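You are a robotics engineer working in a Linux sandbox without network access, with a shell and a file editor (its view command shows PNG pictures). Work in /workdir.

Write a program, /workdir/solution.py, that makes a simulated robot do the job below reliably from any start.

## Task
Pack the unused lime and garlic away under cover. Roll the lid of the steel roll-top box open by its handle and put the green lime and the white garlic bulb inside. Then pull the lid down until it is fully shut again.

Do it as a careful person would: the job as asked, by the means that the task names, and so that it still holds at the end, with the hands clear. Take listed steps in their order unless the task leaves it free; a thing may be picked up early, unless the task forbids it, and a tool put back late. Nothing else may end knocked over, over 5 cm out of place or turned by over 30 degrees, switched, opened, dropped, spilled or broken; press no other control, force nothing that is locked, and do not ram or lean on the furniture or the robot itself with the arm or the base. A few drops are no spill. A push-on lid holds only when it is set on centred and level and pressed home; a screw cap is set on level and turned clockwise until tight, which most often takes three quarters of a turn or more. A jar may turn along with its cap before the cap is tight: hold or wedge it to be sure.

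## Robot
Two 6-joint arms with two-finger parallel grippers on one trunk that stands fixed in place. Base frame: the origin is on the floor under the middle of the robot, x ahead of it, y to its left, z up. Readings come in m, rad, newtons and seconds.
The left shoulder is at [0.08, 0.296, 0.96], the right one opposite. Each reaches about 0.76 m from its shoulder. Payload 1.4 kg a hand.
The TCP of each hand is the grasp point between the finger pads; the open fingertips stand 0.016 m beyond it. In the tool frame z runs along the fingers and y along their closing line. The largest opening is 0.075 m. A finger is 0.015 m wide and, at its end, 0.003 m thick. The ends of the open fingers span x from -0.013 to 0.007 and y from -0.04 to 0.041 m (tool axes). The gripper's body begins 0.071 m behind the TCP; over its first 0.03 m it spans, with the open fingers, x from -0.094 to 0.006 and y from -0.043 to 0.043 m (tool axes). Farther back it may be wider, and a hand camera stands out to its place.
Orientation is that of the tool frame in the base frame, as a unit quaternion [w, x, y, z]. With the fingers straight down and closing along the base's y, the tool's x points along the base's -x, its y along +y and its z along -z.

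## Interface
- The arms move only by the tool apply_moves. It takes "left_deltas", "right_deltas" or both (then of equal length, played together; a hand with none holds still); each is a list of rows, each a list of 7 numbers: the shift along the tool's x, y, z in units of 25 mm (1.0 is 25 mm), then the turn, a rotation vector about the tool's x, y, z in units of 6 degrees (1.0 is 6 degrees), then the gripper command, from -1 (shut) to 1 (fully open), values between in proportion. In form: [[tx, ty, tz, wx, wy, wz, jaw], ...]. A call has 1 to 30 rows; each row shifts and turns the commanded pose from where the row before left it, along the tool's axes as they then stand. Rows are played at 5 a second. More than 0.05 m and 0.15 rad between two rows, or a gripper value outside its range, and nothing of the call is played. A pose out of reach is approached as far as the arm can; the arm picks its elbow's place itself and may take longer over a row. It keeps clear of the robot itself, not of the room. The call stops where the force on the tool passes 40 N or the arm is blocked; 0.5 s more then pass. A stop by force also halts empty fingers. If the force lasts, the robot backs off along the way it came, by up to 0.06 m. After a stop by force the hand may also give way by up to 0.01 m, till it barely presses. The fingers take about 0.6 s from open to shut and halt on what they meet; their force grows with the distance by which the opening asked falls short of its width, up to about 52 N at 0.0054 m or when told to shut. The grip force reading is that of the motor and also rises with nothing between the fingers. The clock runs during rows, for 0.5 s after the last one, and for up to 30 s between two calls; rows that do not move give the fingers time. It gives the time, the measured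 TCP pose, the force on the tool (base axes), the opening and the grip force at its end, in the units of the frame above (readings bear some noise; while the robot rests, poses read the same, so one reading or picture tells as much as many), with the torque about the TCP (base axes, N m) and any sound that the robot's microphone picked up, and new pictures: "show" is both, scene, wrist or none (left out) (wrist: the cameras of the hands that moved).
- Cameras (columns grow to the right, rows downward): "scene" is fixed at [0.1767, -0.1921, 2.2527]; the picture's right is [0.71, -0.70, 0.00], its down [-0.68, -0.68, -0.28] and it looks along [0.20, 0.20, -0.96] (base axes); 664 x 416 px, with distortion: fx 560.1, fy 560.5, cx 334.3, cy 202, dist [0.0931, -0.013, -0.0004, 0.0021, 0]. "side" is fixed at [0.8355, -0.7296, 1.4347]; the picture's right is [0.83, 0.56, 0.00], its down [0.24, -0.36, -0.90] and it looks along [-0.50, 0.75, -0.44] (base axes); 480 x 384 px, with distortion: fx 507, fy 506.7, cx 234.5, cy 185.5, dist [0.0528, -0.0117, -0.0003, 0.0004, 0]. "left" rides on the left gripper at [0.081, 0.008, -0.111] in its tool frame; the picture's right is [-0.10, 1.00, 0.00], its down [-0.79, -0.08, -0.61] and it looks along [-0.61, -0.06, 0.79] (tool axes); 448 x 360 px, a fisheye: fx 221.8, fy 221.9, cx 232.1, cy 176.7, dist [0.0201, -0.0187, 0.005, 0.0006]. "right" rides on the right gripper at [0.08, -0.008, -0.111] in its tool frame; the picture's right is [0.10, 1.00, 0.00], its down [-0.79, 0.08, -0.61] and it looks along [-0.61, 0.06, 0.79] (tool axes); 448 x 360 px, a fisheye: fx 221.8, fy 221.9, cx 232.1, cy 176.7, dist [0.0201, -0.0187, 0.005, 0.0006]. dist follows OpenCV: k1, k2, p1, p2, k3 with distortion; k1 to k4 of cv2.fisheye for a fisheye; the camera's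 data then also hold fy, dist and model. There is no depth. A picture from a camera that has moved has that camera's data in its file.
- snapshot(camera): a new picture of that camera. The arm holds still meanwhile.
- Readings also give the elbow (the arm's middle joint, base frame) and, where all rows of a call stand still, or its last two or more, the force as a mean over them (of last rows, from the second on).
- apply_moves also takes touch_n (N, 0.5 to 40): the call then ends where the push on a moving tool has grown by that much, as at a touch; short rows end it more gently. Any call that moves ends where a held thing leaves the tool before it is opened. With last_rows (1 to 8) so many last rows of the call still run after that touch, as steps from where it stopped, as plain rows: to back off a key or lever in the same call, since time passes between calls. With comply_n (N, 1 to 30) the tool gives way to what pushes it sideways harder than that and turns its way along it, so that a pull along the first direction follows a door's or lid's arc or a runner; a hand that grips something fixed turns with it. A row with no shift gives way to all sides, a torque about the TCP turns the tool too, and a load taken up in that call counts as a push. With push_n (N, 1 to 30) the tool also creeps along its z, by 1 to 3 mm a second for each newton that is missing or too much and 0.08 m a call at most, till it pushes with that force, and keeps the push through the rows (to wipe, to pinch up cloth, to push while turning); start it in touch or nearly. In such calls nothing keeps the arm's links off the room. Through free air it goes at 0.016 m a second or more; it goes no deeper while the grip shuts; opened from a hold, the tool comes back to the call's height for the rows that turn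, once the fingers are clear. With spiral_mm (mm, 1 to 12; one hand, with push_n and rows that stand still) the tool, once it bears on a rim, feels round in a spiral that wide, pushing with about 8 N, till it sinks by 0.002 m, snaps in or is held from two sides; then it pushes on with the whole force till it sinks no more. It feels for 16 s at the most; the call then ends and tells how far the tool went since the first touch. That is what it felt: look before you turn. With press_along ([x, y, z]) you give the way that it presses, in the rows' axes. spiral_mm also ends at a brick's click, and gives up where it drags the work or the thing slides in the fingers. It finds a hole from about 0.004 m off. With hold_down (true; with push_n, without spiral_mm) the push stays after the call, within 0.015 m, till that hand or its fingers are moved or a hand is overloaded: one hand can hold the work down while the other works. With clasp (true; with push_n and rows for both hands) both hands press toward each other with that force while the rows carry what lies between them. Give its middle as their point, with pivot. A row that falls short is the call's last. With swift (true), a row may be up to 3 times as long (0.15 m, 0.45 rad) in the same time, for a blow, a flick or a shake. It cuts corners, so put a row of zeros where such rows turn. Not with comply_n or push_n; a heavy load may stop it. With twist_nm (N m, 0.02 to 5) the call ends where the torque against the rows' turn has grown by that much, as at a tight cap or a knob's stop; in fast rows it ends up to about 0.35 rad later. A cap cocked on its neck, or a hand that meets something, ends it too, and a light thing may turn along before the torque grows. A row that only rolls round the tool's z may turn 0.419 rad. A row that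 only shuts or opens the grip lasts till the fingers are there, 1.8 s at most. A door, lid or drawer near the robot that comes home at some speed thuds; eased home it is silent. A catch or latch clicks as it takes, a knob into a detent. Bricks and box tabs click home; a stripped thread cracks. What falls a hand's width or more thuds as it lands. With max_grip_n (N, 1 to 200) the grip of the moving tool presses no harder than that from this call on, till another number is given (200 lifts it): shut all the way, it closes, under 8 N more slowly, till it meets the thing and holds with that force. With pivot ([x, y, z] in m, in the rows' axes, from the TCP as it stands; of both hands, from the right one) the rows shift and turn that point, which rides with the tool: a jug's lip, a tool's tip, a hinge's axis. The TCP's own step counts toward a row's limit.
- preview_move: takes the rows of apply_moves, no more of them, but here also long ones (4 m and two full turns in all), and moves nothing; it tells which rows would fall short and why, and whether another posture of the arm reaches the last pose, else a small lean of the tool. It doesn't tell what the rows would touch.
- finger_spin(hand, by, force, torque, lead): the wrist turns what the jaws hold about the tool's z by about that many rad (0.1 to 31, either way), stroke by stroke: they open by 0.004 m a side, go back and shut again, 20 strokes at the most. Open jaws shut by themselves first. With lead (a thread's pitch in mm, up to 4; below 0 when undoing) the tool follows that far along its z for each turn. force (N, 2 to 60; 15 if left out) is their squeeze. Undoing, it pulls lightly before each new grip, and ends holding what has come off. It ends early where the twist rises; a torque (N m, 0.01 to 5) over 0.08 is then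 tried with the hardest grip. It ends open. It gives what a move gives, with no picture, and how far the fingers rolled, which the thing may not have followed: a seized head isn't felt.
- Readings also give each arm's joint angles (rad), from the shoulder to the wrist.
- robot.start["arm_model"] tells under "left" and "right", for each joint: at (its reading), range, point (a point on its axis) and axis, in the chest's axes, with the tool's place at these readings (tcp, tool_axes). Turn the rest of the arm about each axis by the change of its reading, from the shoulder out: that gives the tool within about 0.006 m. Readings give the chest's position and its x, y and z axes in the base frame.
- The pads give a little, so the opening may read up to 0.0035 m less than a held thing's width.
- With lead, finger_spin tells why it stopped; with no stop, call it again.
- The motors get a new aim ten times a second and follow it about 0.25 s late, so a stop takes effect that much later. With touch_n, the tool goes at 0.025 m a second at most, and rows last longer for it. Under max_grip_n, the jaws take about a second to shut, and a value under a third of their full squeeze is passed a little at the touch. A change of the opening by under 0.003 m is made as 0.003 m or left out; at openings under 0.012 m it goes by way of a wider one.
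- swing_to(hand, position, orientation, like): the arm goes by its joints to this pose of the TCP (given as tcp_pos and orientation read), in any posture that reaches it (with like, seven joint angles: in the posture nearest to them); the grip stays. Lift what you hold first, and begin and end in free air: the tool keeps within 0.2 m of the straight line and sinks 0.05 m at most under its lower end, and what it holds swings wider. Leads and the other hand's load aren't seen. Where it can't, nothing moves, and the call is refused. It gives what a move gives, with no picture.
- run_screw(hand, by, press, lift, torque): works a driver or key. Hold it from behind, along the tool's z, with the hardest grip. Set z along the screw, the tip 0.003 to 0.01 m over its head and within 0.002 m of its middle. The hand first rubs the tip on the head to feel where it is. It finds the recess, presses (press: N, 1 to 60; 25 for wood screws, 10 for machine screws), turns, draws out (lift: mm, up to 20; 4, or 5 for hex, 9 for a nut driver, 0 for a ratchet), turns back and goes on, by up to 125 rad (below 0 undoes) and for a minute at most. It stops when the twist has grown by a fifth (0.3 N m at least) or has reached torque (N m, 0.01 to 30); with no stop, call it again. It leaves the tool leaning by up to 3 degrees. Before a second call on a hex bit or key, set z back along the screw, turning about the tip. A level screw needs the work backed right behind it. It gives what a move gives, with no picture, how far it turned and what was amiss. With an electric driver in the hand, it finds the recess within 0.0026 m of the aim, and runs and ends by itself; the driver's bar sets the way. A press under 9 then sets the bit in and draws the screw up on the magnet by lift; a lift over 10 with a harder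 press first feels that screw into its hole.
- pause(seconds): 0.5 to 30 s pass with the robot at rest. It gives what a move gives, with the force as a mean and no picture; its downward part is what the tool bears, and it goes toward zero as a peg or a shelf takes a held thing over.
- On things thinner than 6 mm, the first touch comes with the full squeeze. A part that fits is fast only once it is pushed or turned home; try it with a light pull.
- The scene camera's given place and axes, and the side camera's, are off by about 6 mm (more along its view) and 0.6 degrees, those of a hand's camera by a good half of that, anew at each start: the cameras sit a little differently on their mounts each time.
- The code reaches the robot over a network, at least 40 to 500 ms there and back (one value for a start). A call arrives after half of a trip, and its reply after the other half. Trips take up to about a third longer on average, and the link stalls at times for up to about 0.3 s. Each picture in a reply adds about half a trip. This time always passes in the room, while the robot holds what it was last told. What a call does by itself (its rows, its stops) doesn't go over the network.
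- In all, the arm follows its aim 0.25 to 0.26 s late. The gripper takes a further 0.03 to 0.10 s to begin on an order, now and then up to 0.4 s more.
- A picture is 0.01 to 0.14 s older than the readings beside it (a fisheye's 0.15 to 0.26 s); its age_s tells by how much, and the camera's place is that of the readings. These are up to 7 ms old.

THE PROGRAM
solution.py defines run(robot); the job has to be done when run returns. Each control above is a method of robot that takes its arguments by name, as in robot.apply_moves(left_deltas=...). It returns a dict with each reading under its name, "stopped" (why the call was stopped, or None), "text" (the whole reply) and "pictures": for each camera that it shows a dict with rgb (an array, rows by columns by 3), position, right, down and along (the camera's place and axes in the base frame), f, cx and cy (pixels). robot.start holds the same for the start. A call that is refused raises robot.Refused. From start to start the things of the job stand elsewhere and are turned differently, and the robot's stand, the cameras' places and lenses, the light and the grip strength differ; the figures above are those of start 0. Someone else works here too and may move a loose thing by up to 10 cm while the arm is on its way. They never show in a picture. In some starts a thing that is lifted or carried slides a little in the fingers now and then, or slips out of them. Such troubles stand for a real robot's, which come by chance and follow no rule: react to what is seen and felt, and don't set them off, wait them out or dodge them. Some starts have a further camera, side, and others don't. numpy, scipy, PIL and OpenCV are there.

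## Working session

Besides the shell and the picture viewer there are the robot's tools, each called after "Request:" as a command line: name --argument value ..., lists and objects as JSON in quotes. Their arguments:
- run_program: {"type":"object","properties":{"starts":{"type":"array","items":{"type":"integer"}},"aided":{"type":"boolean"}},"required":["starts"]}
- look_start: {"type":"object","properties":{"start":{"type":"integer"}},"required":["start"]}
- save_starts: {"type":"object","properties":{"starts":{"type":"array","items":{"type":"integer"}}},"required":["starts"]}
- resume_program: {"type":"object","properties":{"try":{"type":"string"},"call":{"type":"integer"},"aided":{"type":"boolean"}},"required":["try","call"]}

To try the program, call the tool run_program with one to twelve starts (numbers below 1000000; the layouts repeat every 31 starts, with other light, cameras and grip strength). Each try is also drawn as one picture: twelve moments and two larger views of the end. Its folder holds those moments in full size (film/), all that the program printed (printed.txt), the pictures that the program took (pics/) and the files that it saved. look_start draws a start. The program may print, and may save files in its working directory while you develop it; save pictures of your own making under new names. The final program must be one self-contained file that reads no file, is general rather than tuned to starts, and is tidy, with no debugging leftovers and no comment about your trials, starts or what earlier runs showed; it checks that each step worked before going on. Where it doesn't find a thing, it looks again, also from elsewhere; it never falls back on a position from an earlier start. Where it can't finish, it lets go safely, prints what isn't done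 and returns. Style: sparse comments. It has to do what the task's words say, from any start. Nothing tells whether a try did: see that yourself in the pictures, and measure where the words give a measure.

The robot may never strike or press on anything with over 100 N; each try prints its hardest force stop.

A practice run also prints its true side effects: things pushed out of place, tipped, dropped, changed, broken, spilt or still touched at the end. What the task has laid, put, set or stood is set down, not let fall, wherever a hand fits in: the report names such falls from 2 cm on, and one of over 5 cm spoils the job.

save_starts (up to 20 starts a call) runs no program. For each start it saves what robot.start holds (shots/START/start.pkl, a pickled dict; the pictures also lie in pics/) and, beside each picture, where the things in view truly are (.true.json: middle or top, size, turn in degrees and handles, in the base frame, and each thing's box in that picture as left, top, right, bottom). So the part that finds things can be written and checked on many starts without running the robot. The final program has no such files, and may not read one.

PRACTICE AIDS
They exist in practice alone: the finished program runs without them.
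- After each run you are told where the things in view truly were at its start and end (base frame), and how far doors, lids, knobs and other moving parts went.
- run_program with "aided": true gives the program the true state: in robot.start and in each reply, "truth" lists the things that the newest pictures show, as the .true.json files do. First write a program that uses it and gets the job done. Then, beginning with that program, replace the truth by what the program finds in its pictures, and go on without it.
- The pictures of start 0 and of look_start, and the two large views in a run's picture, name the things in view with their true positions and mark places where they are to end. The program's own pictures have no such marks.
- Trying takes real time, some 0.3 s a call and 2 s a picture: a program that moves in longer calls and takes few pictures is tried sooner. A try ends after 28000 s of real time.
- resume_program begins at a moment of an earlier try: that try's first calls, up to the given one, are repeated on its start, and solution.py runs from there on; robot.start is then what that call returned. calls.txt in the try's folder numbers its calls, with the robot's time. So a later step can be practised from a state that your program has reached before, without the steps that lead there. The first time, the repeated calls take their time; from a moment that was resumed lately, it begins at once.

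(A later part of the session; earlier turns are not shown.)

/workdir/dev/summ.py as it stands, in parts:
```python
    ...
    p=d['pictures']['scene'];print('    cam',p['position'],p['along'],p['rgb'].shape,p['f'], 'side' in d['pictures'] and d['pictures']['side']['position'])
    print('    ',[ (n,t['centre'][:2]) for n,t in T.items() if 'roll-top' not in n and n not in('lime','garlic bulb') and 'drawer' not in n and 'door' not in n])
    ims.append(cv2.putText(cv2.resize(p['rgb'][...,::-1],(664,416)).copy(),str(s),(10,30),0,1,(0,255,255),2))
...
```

```bash
cd /workdir; sed -i "s/t\['centre'\]\[:2\]/t.get('centre',t.get('top'))/" dev/summ.py; python3 dev/summ.py | tail -84 | grep -v "^     \[" ; cat shots/20/pics/000_side.true.json | head -c 1500
```

```text
19 box [0.631, -0.036, 1.002] [0.38, 0.262, 0.185] -90.0 h [[0.474, -0.036, 0.963]] [0.675, -0.036, 0.92] [0.0, 78.0] -0.0
    lime [0.432, 0.102, 0.933] [0.059, 0.048, 0.046] -167.0 gar [0.389, -0.105, 0.936] [0.056, 0.056, 0.052] 3 L [0.2983, 0.2445, 0.8842] R [0.2969, -0.2467, 0.8844]
    cam [0.4186 0.0812 1.9168] [-0.0113 -0.0998 -0.9949] (416, 664, 3) 560.1 [0.7353 1.1278 1.2944]
20 box None None None h [[0.474, -0.018, 0.963]] [0.675, -0.018, 0.92] [0.0, 78.0] -0.0
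    lime [0.431, 0.092, 0.933] [0.059, 0.048, 0.046] 54.0 gar [0.378, -0.16, 0.936] [0.056, 0.056, 0.052] 3 L [0.2993, 0.246, 0.885] R [0.292, -0.3786, 0.8846]
    cam [0.4286 0.2667 1.8783] [-0.0336 -0.3567 -0.9336] (416, 664, 3) 560.1 [ 0.9265 -0.0271  2.2005]
21 box None None None h [[0.424, -0.098, 0.963]] [0.625, -0.098, 0.92] [0.0, 78.0] -0.0
    lime [0.403, 0.094, 0.933] [0.059, 0.048, 0.046] 175.0 gar [0.331, -0.263, 0.936] [0.056, 0.056, 0.052] 3 L [0.3058, 0.3005, 1.0335] R [0.2371, -0.4633, 1.035]
    cam [0.1411 0.0342 1.9287] [ 0.2142 -0.1468 -0.9657] (416, 664, 3) 481.9 [-0.7224 -1.1414  1.5487]
22 box None None None h [[0.424, -0.055, 0.963]] [0.625, -0.055, 0.92] [0.0, 78.0] -0.0
    lime [0.433, 0.205, 0.933] [0.059, 0.048, 0.046] -153.0 gar [0.398, -0.113, 0.936] [0.056, 0.056, 0.052] 3 L [0.3055, 0.2998, 1.0334] R [0.2366, -0.4631, 1.0347]
    cam [0.3321 0.0755 1.9681] [ 0.0618 -0.1244 -0.9903] (416, 664, 3) 406.1 [0.5113 0.7358 1.4186]
23 box None None None h [[0.474, 0.045, 0.963]] [0.675, 0.045, 0.92] [0.0, 78.0] -0.0
    lime [0.382, 0.189, 0.933] [0.059, 0.048, 0.046] 162.0 gar [0.428, -0.048, 0.936] [0.056, 0.056, 0.052] 3 L [0.2925, 0.3777, 0.8856] R [0.2996, -0.246, 0.8844]
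    cam [ 0.2912 -0.1747  1.8903] [ 0.1442  0.3205 -0.9362] (416, 664, 3) 560.1 [ 0.6619 -0.7378  1.2131]
24 box None None None h [[0.424, -0.073, 0.963]] [0.625, -0.073, 0.92] [0.0, 78.0] -0.0
    lime [0.334, 0.168, 0.933] [0.059, 0.048, 0.046] 115.0 gar [0.371, -0.205, 0.936] [0.056, 0.056, 0.052] 3 L [0.3064, 0.3026, 1.0321] R [0.2369, -0.4632, 1.0346]
    cam [0.6021 0.1707 1.9042] [-0.2981 -0.1881 -0.9358] (416, 664, 3) 560.1 [ 0.6291 -0.8485  1.4001]
25 box [0.581, 0.072, 1.002] [0.38, 0.262, 0.185] -90.0 h [[0.424, 0.072, 0.963]] [0.625, 0.072, 0.92] [0.0, 78.0] -0.0
    lime [0.355, 0.208, 0.933] [0.059, 0.048, 0.046] -40.0 gar [0.378, -0.146, 0.936] [0.056, 0.056, 0.052] 3 L [0.3063, 0.2975, 1.0324] R [0.2465, -0.4706, 1.033]
    cam [ 0.0636 -0.1701  2.2659] [ 0.2649  0.2091 -0.9413] (416, 664, 3) 560.1 [-0.4056  0.7954  1.3266]
26 box [0.631, -0.076, 1.002] [0.38, 0.262, 0.185] -90.0 h [[0.474, -0.076, 0.963]] [0.675, -0.076, 0.92] [0.0, 78.0] -0.0
    lime [0.512, 0.18, 0.933] [0.059, 0.048, 0.046] 64.0 gar [0.417, -0.143, 0.936] [0.056, 0.056, 0.052] 3 L [0.2984, 0.2447, 0.8846] R [0.2998, -0.2435, 0.8847]
    cam [ 0.2906 -0.032   2.2649] [ 0.1167  0.0252 -0.9928] (416, 664, 3) 560.1 [0.5899 0.7952 1.3259]
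27 box [0.731, -0.077, 1.002] [0.38, 0.262, 0.185] -90.0 h [[0.574, -0.077, 0.963]] [0.775, -0.077, 0.92] [0.0, 78.0] -0.0
    lime [0.527, 0.095, 0.933] [0.059, 0.048, 0.046] 39.0 gar [0.524, -0.166, 0.936] [0.056, 0.056, 0.052] 3 L [0.3936, 0.3013, 0.8908] R [0.3965, -0.3005, 0.8849]
    cam [ 0.4947 -0.0609  1.9426] [ 0.0406  0.0614 -0.9973] (416, 664, 3) 560.1 [ 0.6493 -0.8174  1.3196]
28 box [0.631, 0.028, 1.002] [0.38, 0.262, 0.185] -90.0 h [[0.474, 0.028, 0.963]] [0.675, 0.028, 0.92] [0.0, 78.0] -0.0
    lime [0.421, 0.169, 0.933] [0.059, 0.048, 0.046] 4.0 gar [0.381, -0.174, 0.936] [0.056, 0.056, 0.052] 3 L [0.3001, 0.2439, 0.8846] R [0.293, -0.3758, 0.8842]
    cam [0.418  0.2464 1.8835] [-0.0322 -0.3043 -0.952 ] (416, 664, 3) 560.1 [ 0.9804 -0.6545  1.4021]
29 box [0.581, 0.024, 1.002] [0.38, 0.262, 0.185] -90.0 h [[0.424, 0.024, 0.963]] [0.625, 0.024, 0.92] [0.0, 78.0] -0.0
    lime [0.396, 0.09, 0.933] [0.059, 0.048, 0.046] 47.0 gar [0.463, -0.234, 0.936] [0.056, 0.056, 0.052] 3 L [0.3116, 0.3003, 1.0328] R [0.237, -0.4629, 1.0347]
    cam [ 0.2463 -0.201   1.9541] [ 0.153   0.2387 -0.959 ] (416, 664, 3) 560.1 [ 0.4134 -1.206   1.5707]
30 box [0.581, 0.077, 1.002] [0.38, 0.262, 0.185] -90.0 h [[0.424, 0.077, 0.963]] [0.625, 0.077, 0.92] [0.0, 78.0] -0.0
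    lime [0.327, 0.169, 0.933] [0.059, 0.048, 0.046] -142.0 gar [0.336, -0.175, 0.936] [0.056, 0.056, 0.052] 3 L [0.3063, 0.3023, 1.0332] R [0.2364, -0.4624, 1.0345]
    cam [0.3599 0.2659 1.8989] [-0.0398 -0.2615 -0.9644] (416, 664, 3) 560.1 [ 0.5006 -0.8725  1.4318]
31 box [0.606, 0.047, 1.002] [0.38, 0.262, 0.185] -90.0 h [[0.449, 0.047, 0.963]] [0.65, 0.047, 0.92] [0.0, 78.0] -0.0
    lime [0.424, 0.18, 0.933] [0.059, 0.048, 0.046] -107.0 gar [0.393, -0.181, 0.936] [0.056, 0.056, 0.052] 3 L [0.2994, 0.2443, 0.8846] R [0.2933, -0.3756, 0.8841]
    cam [ 0.3785 -0.0449  1.9361] [ 0.02    0.0891 -0.9958] (416, 664, 3) 560.1 [ 0.6534 -1.1467  1.5545]
32 box [0.631, -0.022, 1.002] [0.38, 0.262, 0.185] -90.0 h [[0.474, -0.022, 0.963]] [0.675, -0.022, 0.92] [0.0, 78.0] -0.0
    lime [0.507, 0.244, 0.933] [0.059, 0.048, 0.046] -28.0 gar [0.393, -0.155, 0.936] [0.056, 0.056, 0.052] 3 L [0.2995, 0.2453, 0.8842] R [0.2992, -0.2461, 0.8842]
    cam [ 0.4167 -0.004   1.9144] [ 0.0553  0.087  -0.9947] (416, 664, 3) 560.1 [0.5676 0.7704 1.414 ]
33 box None None None h [[0.474, -0.074, 0.963]] [0.675, -0.074, 0.92] [0.0, 78.0] -0.0
    lime [0.424, 0.127, 0.933] [0.059, 0.048, 0.046] -15.0 gar [0.4, -0.171, 0.936] [0.056, 0.056, 0.052] 3 L [0.3001, 0.2442, 0.8849] R [0.293, -0.3759, 0.8841]
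    cam [ 0.4068 -0.101   1.9421] [ 0.0114  0.1059 -0.9943] (416, 664, 3) 560.1 [ 0.7044 -0.8292  1.3706]
34 box None None None h [[0.474, -0.077, 0.963]] [0.675, -0.077, 0.92] [0.0, 78.0] -0.0
    lime [0.378, 0.157, 0.933] [0.059, 0.048, 0.046] -46.0 gar [0.387, -0.245, 0.936] [0.056, 0.056, 0.052] 3 L [0.2931, 0.3781, 0.8849] R [0.2923, -0.3754, 0.8843]
    cam [ 0.2911 -0.2009  2.3141] [ 0.0771  0.1378 -0.9875] (416, 664, 3) 560.1 [ 0.903  -0.7118  1.3637]
35 box [0.631, -0.123, 1.002] [0.38, 0.262, 0.185] -90.0 h [[0.474, -0.123, 0.963]] [0.675, -0.123, 0.92] [0.0, 78.0] -0.0
    lime [0.47, 0.12, 0.933] [0.059, 0.048, 0.046] 138.0 gar [0.442, -0.266, 0.936] [0.056, 0.056, 0.052] 3 L [0.2992, 0.2442, 0.8846] R [0.298, -0.2457, 0.884]
    cam [ 0.2188 -0.0454  1.9033] [ 0.2588  0.0345 -0.9653] (416, 664, 3) 560.1 [ 0.2008 -1.1034  1.5451]
36 box [0.631, -0.17, 1.002] [0.38, 0.262, 0.185] -90.0 h [[0.474, -0.17, 0.963]] [0.675, -0.17, 0.92] [0.0, 78.0] -0.0
    lime [0.451, 0.022, 0.933] [0.059, 0.048, 0.046] -122.0 gar [0.38, -0.217, 0.936] [0.056, 0.056, 0.052] 3 L [0.3007, 0.2436, 0.8845] R [0.2928, -0.3781, 0.8844]
    cam [0.4039 0.0662 1.9414] [ 0.017  -0.174  -0.9846] (416, 664, 3) 560.1 [ 0.9975 -1.4514  1.7218]
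37 box [0.65, -0.057, 1.002] [0.38, 0.262, 0.185] -96.0 h [[0.494, -0.04, 0.963]] [0.694, -0.062, 0.92] [0.0, 78.0] -0.0
    lime [0.403, 0.123, 0.933] [0.059, 0.048, 0.046] 26.0 gar [0.44, -0.15, 0.936] [0.056, 0.056, 0.052] 3 L [0.2994, 0.2435, 0.8851] R [0.299, -0.2442, 0.8843]
    cam [ 0.0705 -0.0213  2.2479] [ 0.294   0.0207 -0.9556] (416, 664, 3) 560.1 [ 0.4989 -0.8542  1.2481]
38 box None None None h [[0.474, -0.072, 0.963]] [0.675, -0.072, 0.92] [0.0, 78.0] -0.0
    lime [0.413, 0.192, 0.933] [0.059, 0.048, 0.046] -178.0 gar [0.399, -0.199, 0.936] [0.056, 0.056, 0.052] 3 L [0.2933, 0.3763, 0.884] R [0.2921, -0.378, 0.8844]
    cam [0.4004 0.2211 1.9651] [-0.0138 -0.254  -0.9671] (416, 664, 3) 560.1 [ 0.7498 -0.79    1.4112]
39 box None None None h [[0.474, -0.074, 0.963]] [0.675, -0.074, 0.92] [0.0, 78.0] -0.0
    lime [0.459, 0.209, 0.933] [0.059, 0.048, 0.046] 81.0 gar [0.405, -0.175, 0.936] [0.056, 0.056, 0.052] 3 L [0.2982, 0.2442, 0.8872] R [0.2922, -0.3772, 0.8846]
    cam [ 0.3966 -0.2716  1.9237] [ 0.0637  0.3332 -0.9407] (416, 664, 3) 560.1 [0.5256 0.7715 1.2682]
{"time_s": 0.0, "things": [{"name": "steel roll-top box lid", "centre": [0.565, -0.018, 1.026], "handles": [[0.474, -0.018, 0.963]], "moves": "turns", "axis": [0.0, 1.0, 0.0], "pivot": [0.675, -0.018, 0.92], "now": -0.0, "shut_open": [0.0, 78.0], "box": [156, 227, 324, 300]}, {"name": "lime", "centre": [0.431, 0.092, 0.933], "size": [0.059, 0.048, 0.046], "yaw": 54.0, "tilt": 0, "foot_top_z": [0.91, 0.956], "box": [272, 208, 293, 228]}, {"name": "bread bin", "top": [0.64, -0.018, 0.92], "size": [0.34, 0.184], "yaw": -90.0}, {"name": "garlic bulb", "centre": [0.378, -0.16, 0.936], "size": [0.056, 0.056, 0.052], "yaw": -62.0, "tilt": 3, "foot_top_z": [0.908, 0.964], "box": [177, 188, 197, 209]},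 {"name": "prep bowl", "centre": [0.475, -0.42, 0.944], "size": [0.15, 0.148, 0.068], "yaw": 90.0, "tilt": 0, "foot_top_z": [0.91, 0.978], "box": [47, 196, 109, 254]}, {"name": "teaspoon", "centre": [0.595, -0.4, 0.917], "size": [0.14, 0.029, 0.014], "yaw": 94.0, "tilt": 0, "foot_top_z": [0.91, 0.924], "handles": [[0.596, -0.419, 0.917]], "box": [57, 272, 114, 283]}, {"name": "chopping board leaf", "centre": [0.468, -0.719, 0.919], "handles": [[0.388, -0.72, 0.921]], "moves": "turns", "axis": [0.0, 1.0, 0.0], "pivot": [0.556, -0.72, 0.929], "now": -0.0, "shut_open": [180.0, 0.0], "box": [-16, 198, 28, 262]}, {"name": "kitchen roll", "centre": [0.65, 0.32, 1.025], "size": [0.112, 0.112, 0.23], "yaw": 90.0, "tilt": 0, "foot_top_z": [0.91, 1.14], "box": [355, 256, 434, 330]}, {"name": "top 
```

View /workdir/dev/m0.png

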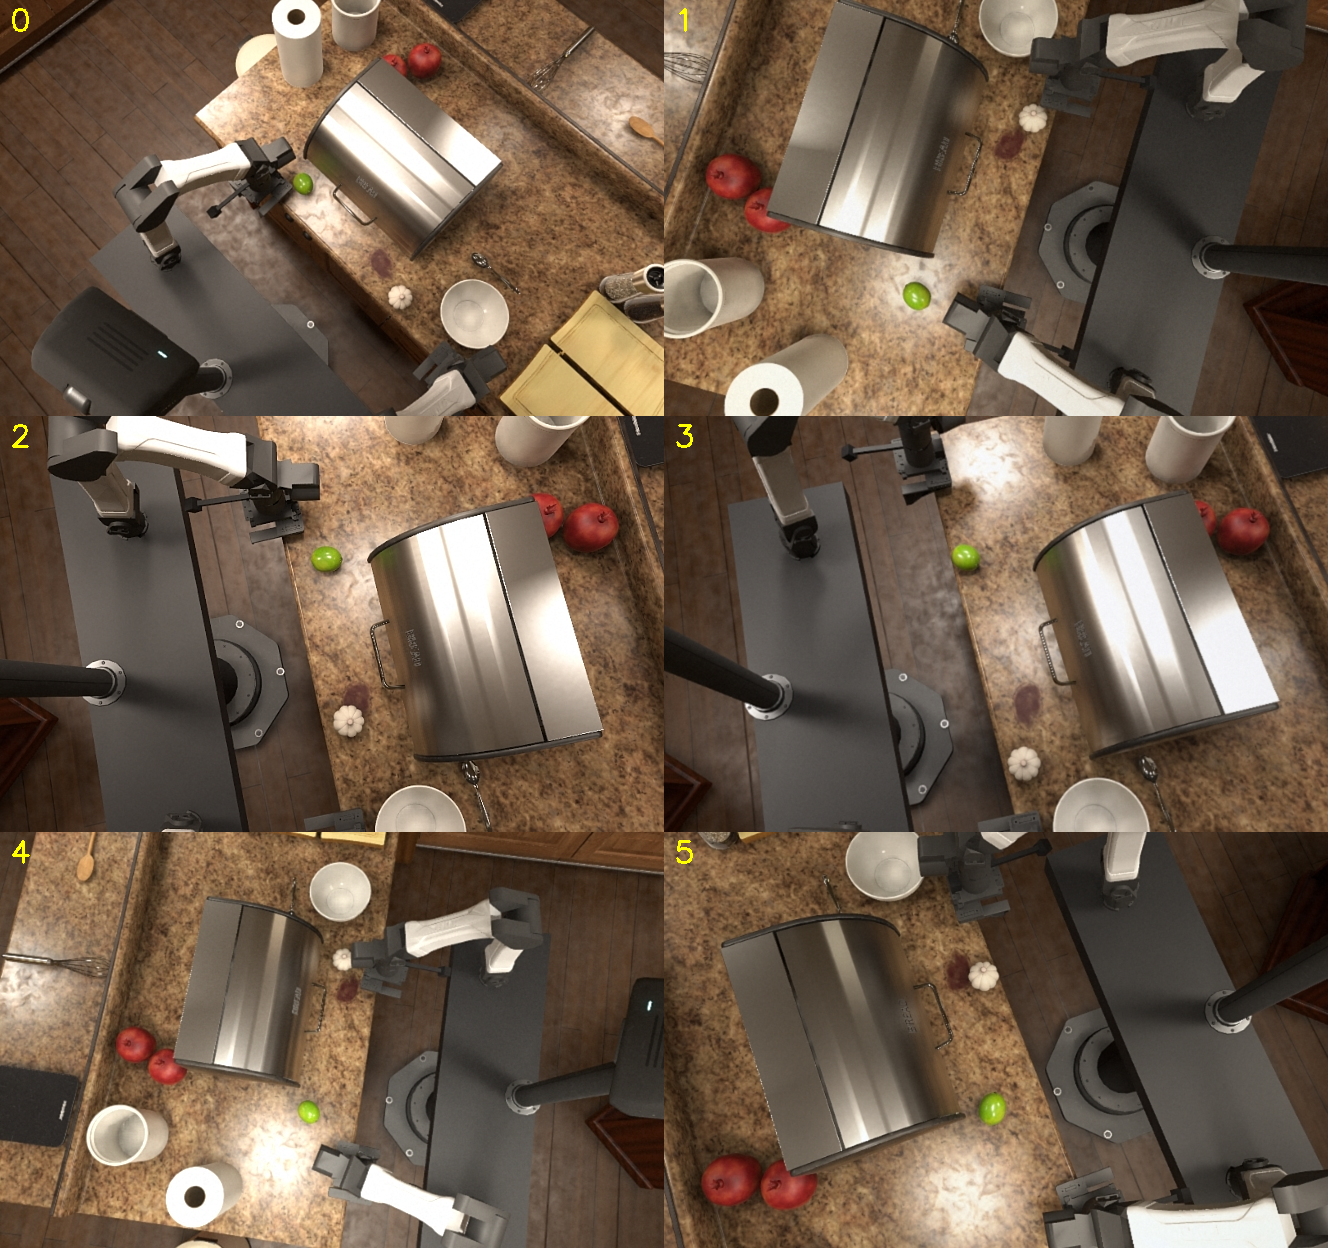

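View /workdir/dev/m1.png

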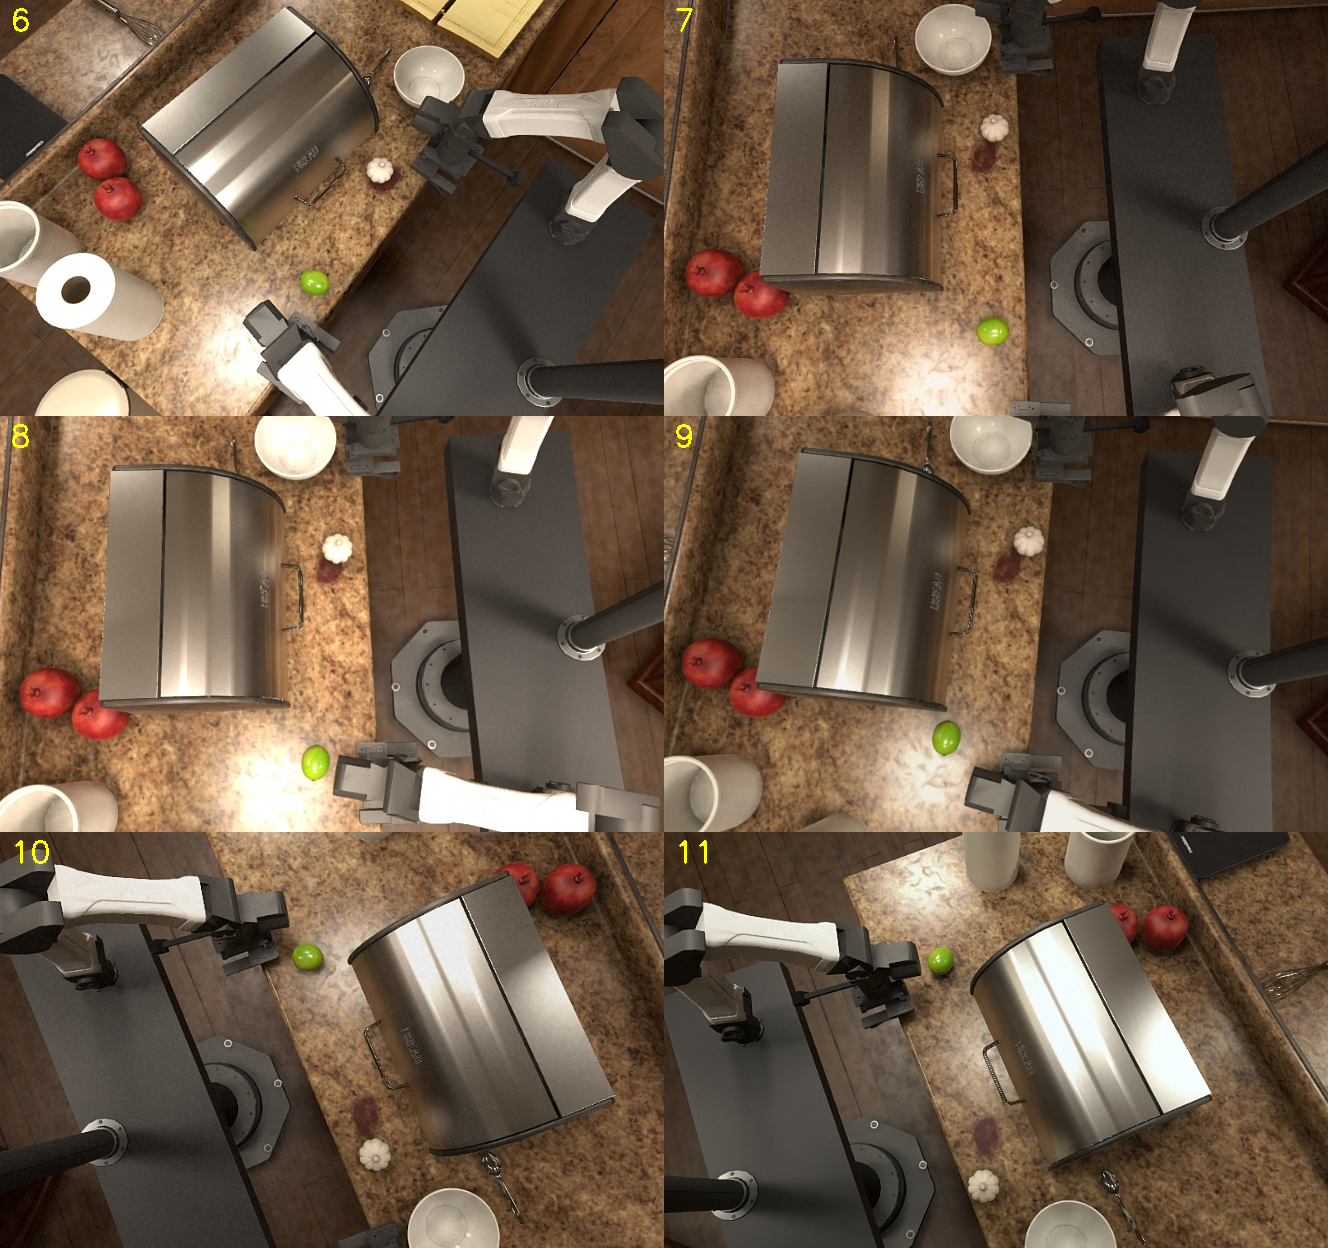

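View /workdir/dev/m3.png

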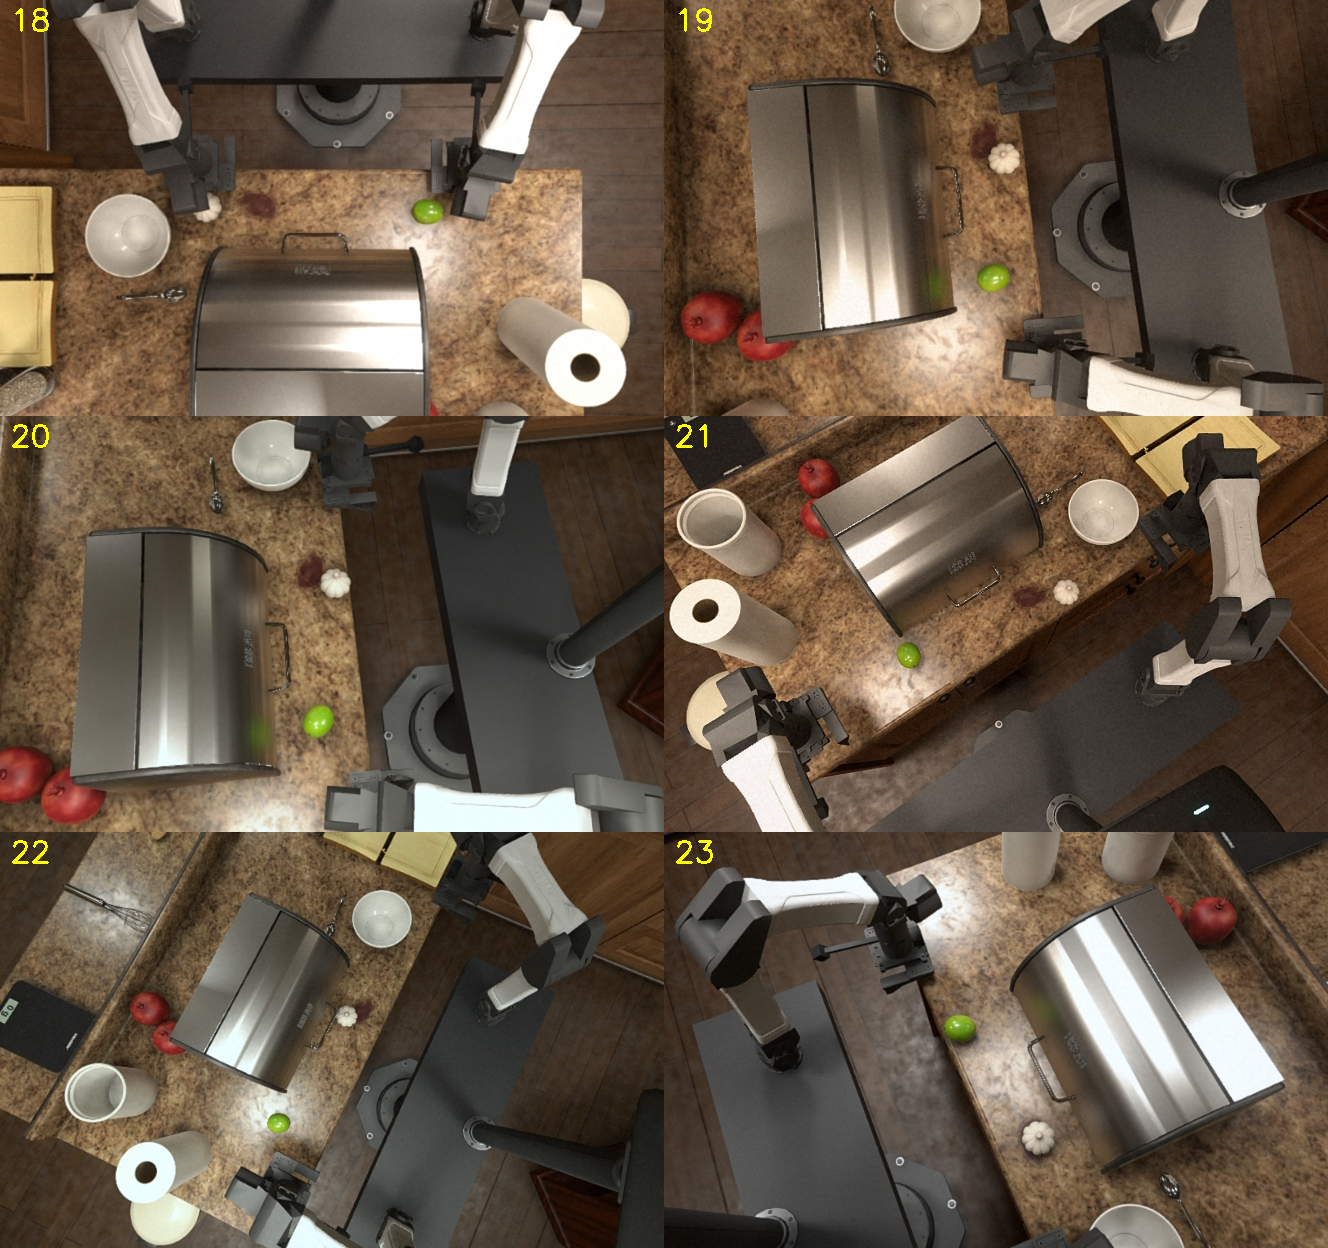

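View /workdir/dev/m4.png

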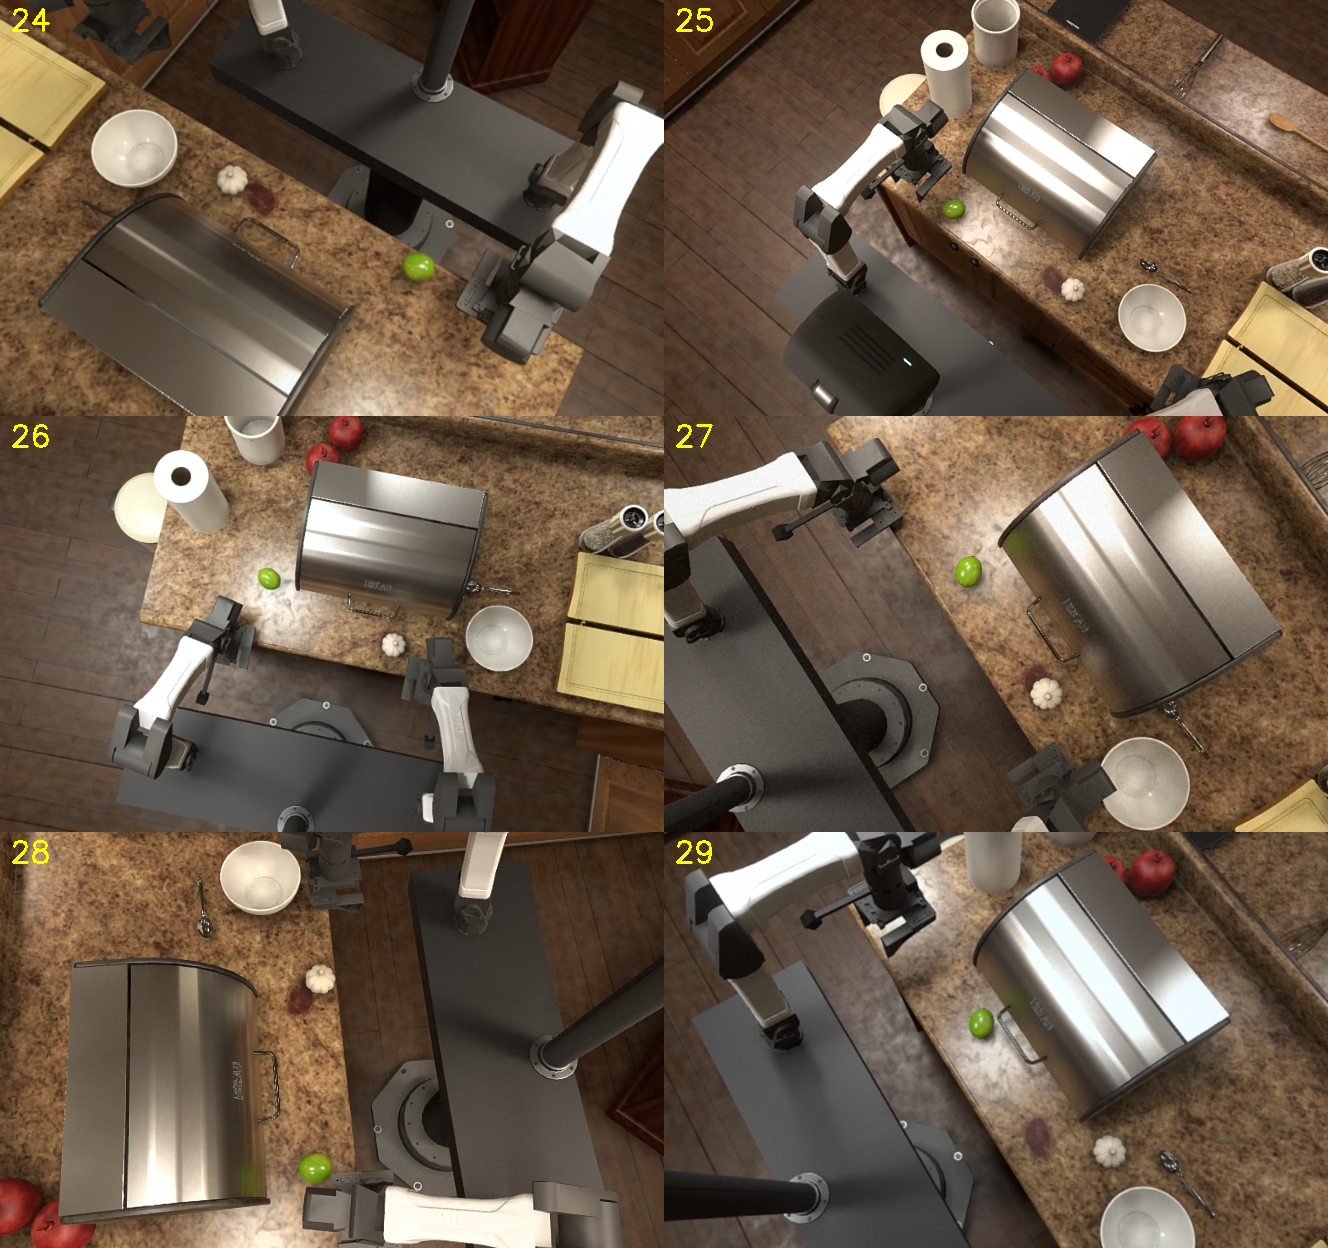

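```bash
cd /workdir; cat > dev/lib0.py <<'E'
import numpy as np, cv2, pickle
from scipy.spatial.transform import Rotation as Rot
np.set_printoptions(precision=4, suppress=True, linewidth=200)
def unit(v):
    v=np.asarray(v,float); return v/np.linalg.norm(v)
def rot(v): return Rot.from_rotvec(v).as_matrix()
def rotvec(R): return Rot.from_matrix(R).as_rotvec()
def qmat(q): return Rot.from_quat([q[1],q[2],q[3],q[0]]).as_matrix()
def frame(z,y):
    z=unit(z); y=np.asarray(y,float); y=unit(y-z*(y@z)); return np.column_stack([np.cross(y,z),y,z])
class Kin:
    def __init__(s,m,chest):
        s.at=np.array(m['at']); s.ax=np.array(m['axis']); s.pt=np.array(m['point'])+chest; s.rng=np.array(m['range'])
        s.p0=np.array(m['tcp'])+chest; s.R0=Rot.from_matrix(np.array(m['tool_axes']).T).as_matrix()
    def fk(s,q):
        R=np.eye(3); t=np.zeros(3); A=[];P=[]
        for i in range(7):
            A.append(R@s.ax[i]); P.append(R@s.pt[i]+t)
            Ri=rot(s.ax[i]*(q[i]-s.at[i])); t=R@(s.pt[i]-Ri@s.pt[i])+t; R=R@Ri
        return R@s.p0+t,R@s.R0,np.array(A),np.array(P)
    def ik(s,p,R,q=None,n=60):
        q=np.array(s.at if q is None else q,float)
        for _ in range(n):
            pc,Rc,A,P=s.fk(q); e=np.r_[p-pc,0.2*rotvec(R@Rc.T)]
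            if np.linalg.norm(e)<1e-4: break
            J=np.vstack([np.cross(A,pc-P).T,0.2*A.T])
            dq=J.T@np.linalg.solve(J@J.T+1e-4*np.eye(6),e); dq*=min(1,0.4/np.abs(dq).max())
            q=np.clip(q+dq,s.rng[:,0],s.rng[:,1])
        return q,np.linalg.norm(e)
class Hand:
    def __init__(s,robot,side):
        s.robot=robot; s.side=side; s.r=robot.start; s.p,s.R=s.pose(); s.jaw=s.r[side+'_width']/0.0375-1
    def pose(s): return np.array(s.r[s.side+'_tcp_pos']),qmat(s.r[s.side+'_orientation'])
    def rows(s,poses,step=0.03,turn=0.12,jaw=None):
        out=[]
        if jaw is not None: s.jaw=jaw
        for p,R in poses:
            n=max(1,int(np.ceil(max(np.linalg.norm(p-s.p)/step,np.linalg.norm(rotvec(s.R.T@R))/turn))))
            d=(p-s.p)/n; w=rotvec(s.R.T@R)/n
            for k in range(n):
                out.append([float(x) for x in np.r_[s.R.T@d/0.025,w/np.radians(6),np.clip(s.jaw,-1,1)]]); s.p=s.p+d; s.R=s.R@rot(w)
        return out
    def go(s,poses,step=0.03,turn=0.12,jaw=None,still=0,tag='',**kw):
        rows=s.rows(poses,step,turn,jaw); rows+=[[0]*6+[float(np.clip(s.jaw,-1,1))]]*still
        while rows:
            k=dict(kw)
            if len(rows)>30: k.pop('show',None)
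            s.r=s.robot.apply_moves(**{s.side+'_deltas':rows[:30]},**k); rows=rows[30:]
            p,R=s.pose(); r=s.r
            print(tag,s.side,'t',r['time'],'p',p,'err',(p-s.p)*1000,'rerr',np.degrees(rotvec(R@s.R.T)).round(1),'F',r[s.side+'_contact_force'],'w',r[s.side+'_width'],r[s.side+'_grasp_force'],r['stopped'])
            if r['stopped']: print(r['text']); break
        return s.r
def truth(r,name):
    t=r['truth']
    if isinstance(t,dict): t=t.get('things',t)
    for x in t:
        if x['name']==name: return x
E
cat > dev/e1.py <<'E'
def run(robot):
    print(robot.start['truth'])
    L=Hand(robot,'left'); Rr=Hand(robot,'right')
    lid=truth(robot.start,'steel roll-top box lid')
    for h in (L,Rr):
        h.go([(h.p+[0,0,0.2],h.R)])
        h.go([],still=2); h.go([],still=2)
    print(L.r['text'])
    piv=np.array(lid['pivot']); H=np.array(lid['handles'][0])
    def ori(pitch,yaw):
        z=np.array([np.cos(pitch),0,-np.sin(pitch)]); y=np.array([np.sin(pitch),0,np.cos(pitch)])
        return rot(y*yaw)@frame(z,y*SG)
    SG=1
    R=ori(np.radians(35),np.radians(-15))
    L.go([(H-R[:,2]*0.13+[0,0,0.03],R)],jaw=0,still=2,show='both')
    print(L.r['left_joint angles'])
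    L.go([(H-R[:,2]*0.06,R)],still=2,show='both')
    robot.snapshot(camera='side')
    L.go([(H-R[:,2]*0.0,R)],step=0.01,still=2,show='both')
    robot.snapshot(camera='side')
    L.go([],jaw=-1,still=4,show='both')
    a0=np.arctan2(H[2]-piv[2],piv[0]-H[0]); rad=np.linalg.norm(H-piv)
    for a in np.radians(np.arange(8,80,10)):
        ps=[(piv+rad*np.array([-np.cos(a0+b),0,np.sin(a0+b)]),R) for b in (a-0.09,a)]
        r=L.go(ps,step=0.01,still=2,show='both')
        print(np.degrees(a),truth(r,'steel roll-top box lid'),truth(r,'steel roll-top box'),r['left_joint angles'])
        if r['stopped']: break
    robot.snapshot(camera='side')
    L.go([],jaw=0,still=4,show='both')
    r=L.go([(L.p-R[:,2]*0.1,R)],still=2,show='both')
    print(truth(r,'steel roll-top box lid'))
    r=L.go([(np.array([0.3,0.25,1.15]),R)],still=2,show='both')
    robot.snapshot(camera='side')
E
cat > dev/k1.py <<'E'
exec(open('dev/lib0.py').read())
d=pickle.load(open('shots/0/start.pkl','rb'))
K=Kin(d['arm_model']['left'],np.array(d['chest position']))
piv=np.array([0.65,0.047,0.92])
for SG in (1,-1):
  for pitch in (20,35,50):
    for yaw in (0,-15,-30):
        pi=np.radians(pitch)
        z=np.array([np.cos(pi),0,-np.sin(pi)]); y=np.array([np.sin(pi),0,np.cos(pi)])
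        R=rot(y*np.radians(yaw))@frame(z,y*SG)
        print(SG,pitch,yaw,R[:,0].round(2),*[ (lambda q,e:(q.round(2),round(float(e),3)))(*K.ik(piv+0.2055*np.array([-np.cos(a),0,np.sin(a)]),R)) for a in np.radians([12,90])])
E
python3 dev/k1.py
```

```text
1 20 0 [0. 1. 0.] (array([ 0.91,  0.35,  0.  ,  2.1 , -0.35,  2.4 , -1.16]), 0.0) (array([ 0.6 ,  0.85,  0.  ,  0.65,  0.49,  2.13, -1.34]), 0.0)
1 20 -15 [ 0.24  0.97 -0.09] (array([ 0.84,  0.24,  0.  ,  2.3 , -0.57,  2.1 , -1.27]), 0.0) (array([ 0.53,  0.64,  0.  ,  1.02,  0.26,  1.81, -1.39]), 0.0)
1 20 -30 [ 0.47  0.87 -0.17] (array([ 0.73,  0.17,  0.  ,  2.43, -0.72,  1.74, -1.34]), 0.0) (array([ 0.45,  0.55,  0.  ,  1.18,  0.14,  1.47, -1.42]), 0.0)
1 35 0 [0. 1. 0.] (array([ 0.87,  0.33,  0.  ,  1.87,  0.19,  2.24, -0.98]), 0.0) (array([ 0.58,  0.88,  0.  ,  0.47,  0.87,  2.03, -1.24]), 0.035)
1 35 -15 [ 0.21  0.97 -0.15] (array([ 0.79,  0.19,  0.  ,  2.09, -0.06,  1.96, -1.11]), 0.0) (array([ 0.51,  1.06,  0.  ,  0.03,  1.06,  1.73, -1.29]), 0.014)
1 35 -30 [ 0.41  0.87 -0.29] (array([ 0.69,  0.1 ,  0.  ,  2.25, -0.25,  1.63, -1.2 ]), 0.0) (array([ 0.43,  0.81,  0.  ,  0.52,  0.76,  1.41, -1.33]), 0.0)
1 50 0 [0. 1. 0.] (array([ 0.81,  0.41,  0.  ,  1.59,  0.61,  2.06, -0.89]), 0.0) (array([ 0.55,  0.85,  0.  ,  0.47,  1.11,  1.91, -1.18]), 0.08)
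1 50 -15 [ 0.17  0.97 -0.2 ] (array([ 0.74,  0.24,  0.  ,  1.83,  0.36,  1.8 , -1.01]), 0.0) (array([ 0.48,  0.82,  0.  ,  0.47,  1.05,  1.63, -1.22]), 0.06)
1 50 -30 [ 0.32  0.87 -0.38] (array([ 0.63,  0.14,  0.  ,  2.  ,  0.15,  1.5 , -1.1 ]), 0.0) (array([ 0.41,  0.8 ,  0.  ,  0.5 ,  0.97,  1.33, -1.25]), 0.042)
-1 20 0 [ 0. -1.  0.] (array([ 0.73,  0.15,  0.  ,  2.4 , -0.52,  2.25,  1.87]), 0.0) (array([0.45, 0.57, 0.  , 1.13, 0.25, 1.99, 1.73]), 0.0)
-1 20 -15 [-0.24 -0.97  0.09] (array([ 0.59,  0.14,  0.  ,  2.48, -0.69,  1.87,  1.77]), 0.0) (array([0.36, 0.55, 0.  , 1.2 , 0.16, 1.64, 1.69]), 0.0)
-1 20 -30 [-0.47 -0.87  0.17] (array([ 0.45,  0.19,  0.  ,  2.49, -0.81,  1.47,  1.72]), 0.0) (array([0.27, 0.61, 0.  , 1.15, 0.12, 1.3 , 1.67]), 0.0)
-1 35 0 [ 0. -1.  0.] (array([0.69, 0.11, 0.  , 2.17, 0.03, 2.12, 2.01]), 0.0) (array([0.43, 0.94, 0.  , 0.24, 1.03, 1.92, 1.83]), 0.003)
-1 35 -15 [-0.21 -0.97  0.15] (array([ 0.56,  0.07,  0.  ,  2.29, -0.2 ,  1.77,  1.89]), 0.0) (array([0.34, 0.78, 0.  , 0.61, 0.77, 1.59, 1.77]), 0.0)
-1 35 -30 [-0.41 -0.87  0.29] (array([ 0.43,  0.12,  0.  ,  2.34, -0.36,  1.41,  1.81]), 0.0) (array([0.26, 0.79, 0.  , 0.66, 0.67, 1.27, 1.73]), 0.0)
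-1 50 0 [ 0. -1.  0.] (array([0.64, 0.18, 0.  , 1.91, 0.46, 1.96, 2.06]), 0.006) (array([0.41, 0.76, 0.  , 0.57, 1.07, 1.83, 1.88]), 0.048)
-1 50 -15 [-0.17 -0.97  0.2 ] (array([0.52, 0.12, 0.  , 2.05, 0.23, 1.65, 1.96]), 0.0) (array([0.33, 0.81, 0.  , 0.5 , 1.04, 1.53, 1.83]), 0.038)
-1 50 -30 [-0.32 -0.87  0.38] (array([0.4 , 0.15, 0.  , 2.14, 0.04, 1.33, 1.88]), 0.0) (array([0.25, 0.86, 0.  , 0.47, 0.99, 1.22, 1.8 ]), 0.03)
```

```bash
cd /workdir; python3 - <<'E'
s=open('dev/e1.py').read()
s=s.replace("np.sin(a0+b)]),R) for b","np.sin(a0+b)]),ori(np.radians(35-10*b/1.36),np.radians(-15))) for b")
s=s.replace("L.go([(L.p-R[:,2]*0.1,R)]","L.go([(L.p-L.R[:,2]*0.1,L.R)]")
open('dev/e1.py','w').write(s)
E
cat dev/lib0.py dev/e1.py > solution.py
```

```text
(no output)
```

Request:
run_program --starts '[0]' --aided true

```text
start 0: the program ran to its end; ended at 40 s after 25 calls; force stops 1, the hardest at 40 N; side effects: none; picture: runs/003_start0/film.png
truly, at the start (base frame, m): steel roll-top box lid middle [0.54, 0.047, 1.026], turned to -0.0 degrees (shut 0.0, open 78.0); lime middle [0.424, 0.18, 0.933], turned -107.0 degrees; garlic bulb middle [0.393, -0.181, 0.936], turned -43.0 degrees; prep bowl middle [0.475, -0.32, 0.944], turned 90.0 degrees; chopping board leaf middle [0.468, -0.619, 0.919], turned to -0.0 degrees (shut 180.0, open 0.0); teaspoon middle [0.595, -0.3, 0.917], turned 94.0 degrees; top utensil unit drawer middle [0.591, -0.498, 0.779], slid to 0.0 (shut 0.0, open 0.47); left pantry cupboard door middle [0.395, 0.323, 0.51], turned to 0.0 degrees (shut 0.0, open 108.0); steel roll-top box middle [0.606, 0.047, 1.002], turned -90.0 degrees; second utensil unit drawer middle [0.591, -0.498, 0.635], slid to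 0.0 (shut 0.0, open 0.47); kitchen roll middle [0.65, 0.42, 1.025], turned 90.0 degrees; folding chopping board middle [0.644, -0.617, 0.919], turned 90.0 degrees
truly, at the end (base frame, m): steel roll-top box lid middle [0.54, 0.047, 1.026], turned to -0.0 degrees (shut 0.0, open 78.0); lime middle [0.424, 0.18, 0.933], turned -107.0 degrees; garlic bulb middle [0.393, -0.181, 0.936], turned -43.0 degrees; prep bowl middle [0.475, -0.32, 0.944], turned 90.0 degrees; chopping board leaf middle [0.468, -0.619, 0.919], turned to -0.0 degrees (shut 180.0, open 0.0); teaspoon middle [0.595, -0.3, 0.917], turned 94.0 degrees; top utensil unit drawer middle [0.591, -0.498, 0.779], slid to 0.0 (shut 0.0, open 0.47); kitchen roll middle [0.65, 0.42, 1.025], turned 90.0 degrees; folding chopping board middle [0.644, -0.617, 0.919], turned 90.0 degrees
truly, parts that move: steel roll-top box lid turns from 0 (shut) to 78 (open) degrees: -0 at the start, -0 to -0 on the way, -0 at the end; chopping board leaf turns from 180 (shut) to 0 (open) degrees: -0 at the start, -0 to -0 on the way, -0 at the end; top utensil unit drawer slides from 0 (shut) to 470 (open) mm: 0 at the start, 0 to 0 on the way, 0 at the end; left pantry cupboard door turns from 0 (shut) to 108 (open) degrees: 0 at the start, 0 to 0 on the way, 0 at the end; second utensil unit drawer slides from 0 (shut) to 470 (open) mm: 0 at the start, 0 to 0 on the way, 0 at the end; right pantry cupboard door turns from 0 (shut) to 108 (open) degrees: 0 at the start, 0 to 0 on the way, 0 at the end
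t': [0.65, 0.047, 0.92], 'now': -0.0, 'shut_open': [0.0, 78.0]} {'name': 'steel roll-top box', 'centre': [0.606, 0.047, 1.002], 'size': [0.38, 0.262, 0.185], 'yaw': -90.0, 'tilt': 0, 'foot_top_z': [0.91, 1.095]} [0.695, 0.168, 0.0, 1.728, 0.161, 1.92, -1.243]
 left t 28.6 p [0.5373 0.0537 1.1025] err [-42.6523   6.7    -10.7442] rerr [-0.9 -1.3 -0.5] F [-4.2, 2.2, -3.0] w 0.0 40.1 None
58.00000000000001 {'name': 'steel roll-top box lid', 'centre': [0.54, 0.047, 1.026], 'handles': [[0.449, 0.047, 0.963]], 'moves': 'turns', 'axis': [0.0, 1.0, 0.0], 'pivot': [0.65, 0.047, 0.92], 'now': -0.0, 'shut_open': [0.0, 78.0]} {'name': 'steel roll-top box', 'centre': [0.606, 0.047, 1.002], 'size': [0.38, 0.262, 0.185], 'yaw': -90.0, 'tilt': 0, 'foot_top_z': [0.91, 1.095]} [0.646, 0.253, 0.0, 1.576, 0.201, 1.88, -1.279]
 left t 30.4 p [0.5723 0.0537 1.112 ] err [-42.273   6.7   -10.472] rerr [-1.  -1.6  0. ] F [-5.3, 1.9, -2.5] w 0.0 40.2 None
68.0 {'name': 'steel roll-top box lid', 'centre': [0.54, 0.047, 1.026], 'handles': [[0.449, 0.047, 0.963]], 'moves': 'turns', 'axis': [0.0, 1.0, 0.0], 'pivot': [0.65, 0.047, 0.92], 'now': -0.0, 'shut_open': [0.0, 78.0]} {'name': 'steel roll-top box', 'centre': [0.606, 0.047, 1.002], 'size': [0.38, 0.262, 0.185], 'yaw': -90.0, 'tilt': 0, 'foot_top_z': [0.91, 1.095]} [0.602, 0.358, 0.0, 1.424, 0.218, 1.852, -1.309]
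 left t 32.3 p [0.6075 0.0538 1.1174] err [-42.7701   6.8     -8.1479] rerr [-1.  -1.5 -0.2] F [-8.4, 4.7, -4.1] w 0.0 39.9 None
78.0 {'name': 'steel roll-top box lid', 'centre': [0.54, 0.047, 1.026], 'handles': [[0.449, 0.047, 0.963]], 'moves': 'turns', 'axis': [0.0, 1.0, 0.0], 'pivot': [0.65, 0.047, 0.92], 'now': -0.0, 'shut_open': [0.0, 78.0]} {'name': 'steel roll-top box', 'centre': [0.606, 0.047, 1.002], 'size': [0.38, 0.262, 0.185], 'yaw': -90.0, 'tilt': 0, 'foot_top_z': [0.91, 1.095]} [0.559, 0.471, 0.0, 1.262, 0.239, 1.813, -1.34]
 left t 35.0 p [0.61   0.0524 1.1282] err [-40.2701   5.4      2.6521] rerr [-1.8 -3.7 -0. ] F [0.6, -0.6, 0.5] w 0.038 0.1 None
 left t 36.9 p [0.5254 0.0802 1.1536] err [-37.3204   7.3181 -12.7544] rerr [-0.7 -1.6 -0.6] F [3.7, -1.1, 2.0] w 0.038 0.1 None
{'name': 'steel roll-top box lid', 'centre': [0.54, 0.047, 1.026], 'handles': [[0.449, 0.047, 0.963]], 'moves': 'turns', 'axis': [0.0, 1.0, 0.0], 'pivot': [0.65, 0.047, 0.92], 'now': -0.0, 'shut_open': [0.0, 78.0]}
 left t 40.1 p [0.2621 0.2584 1.1325] err [-37.9   8.4 -17.5] rerr [-1.2 -2.  -0.2] F [-2.5, -3.2, 2.8] w 0.038 0.0 None
```

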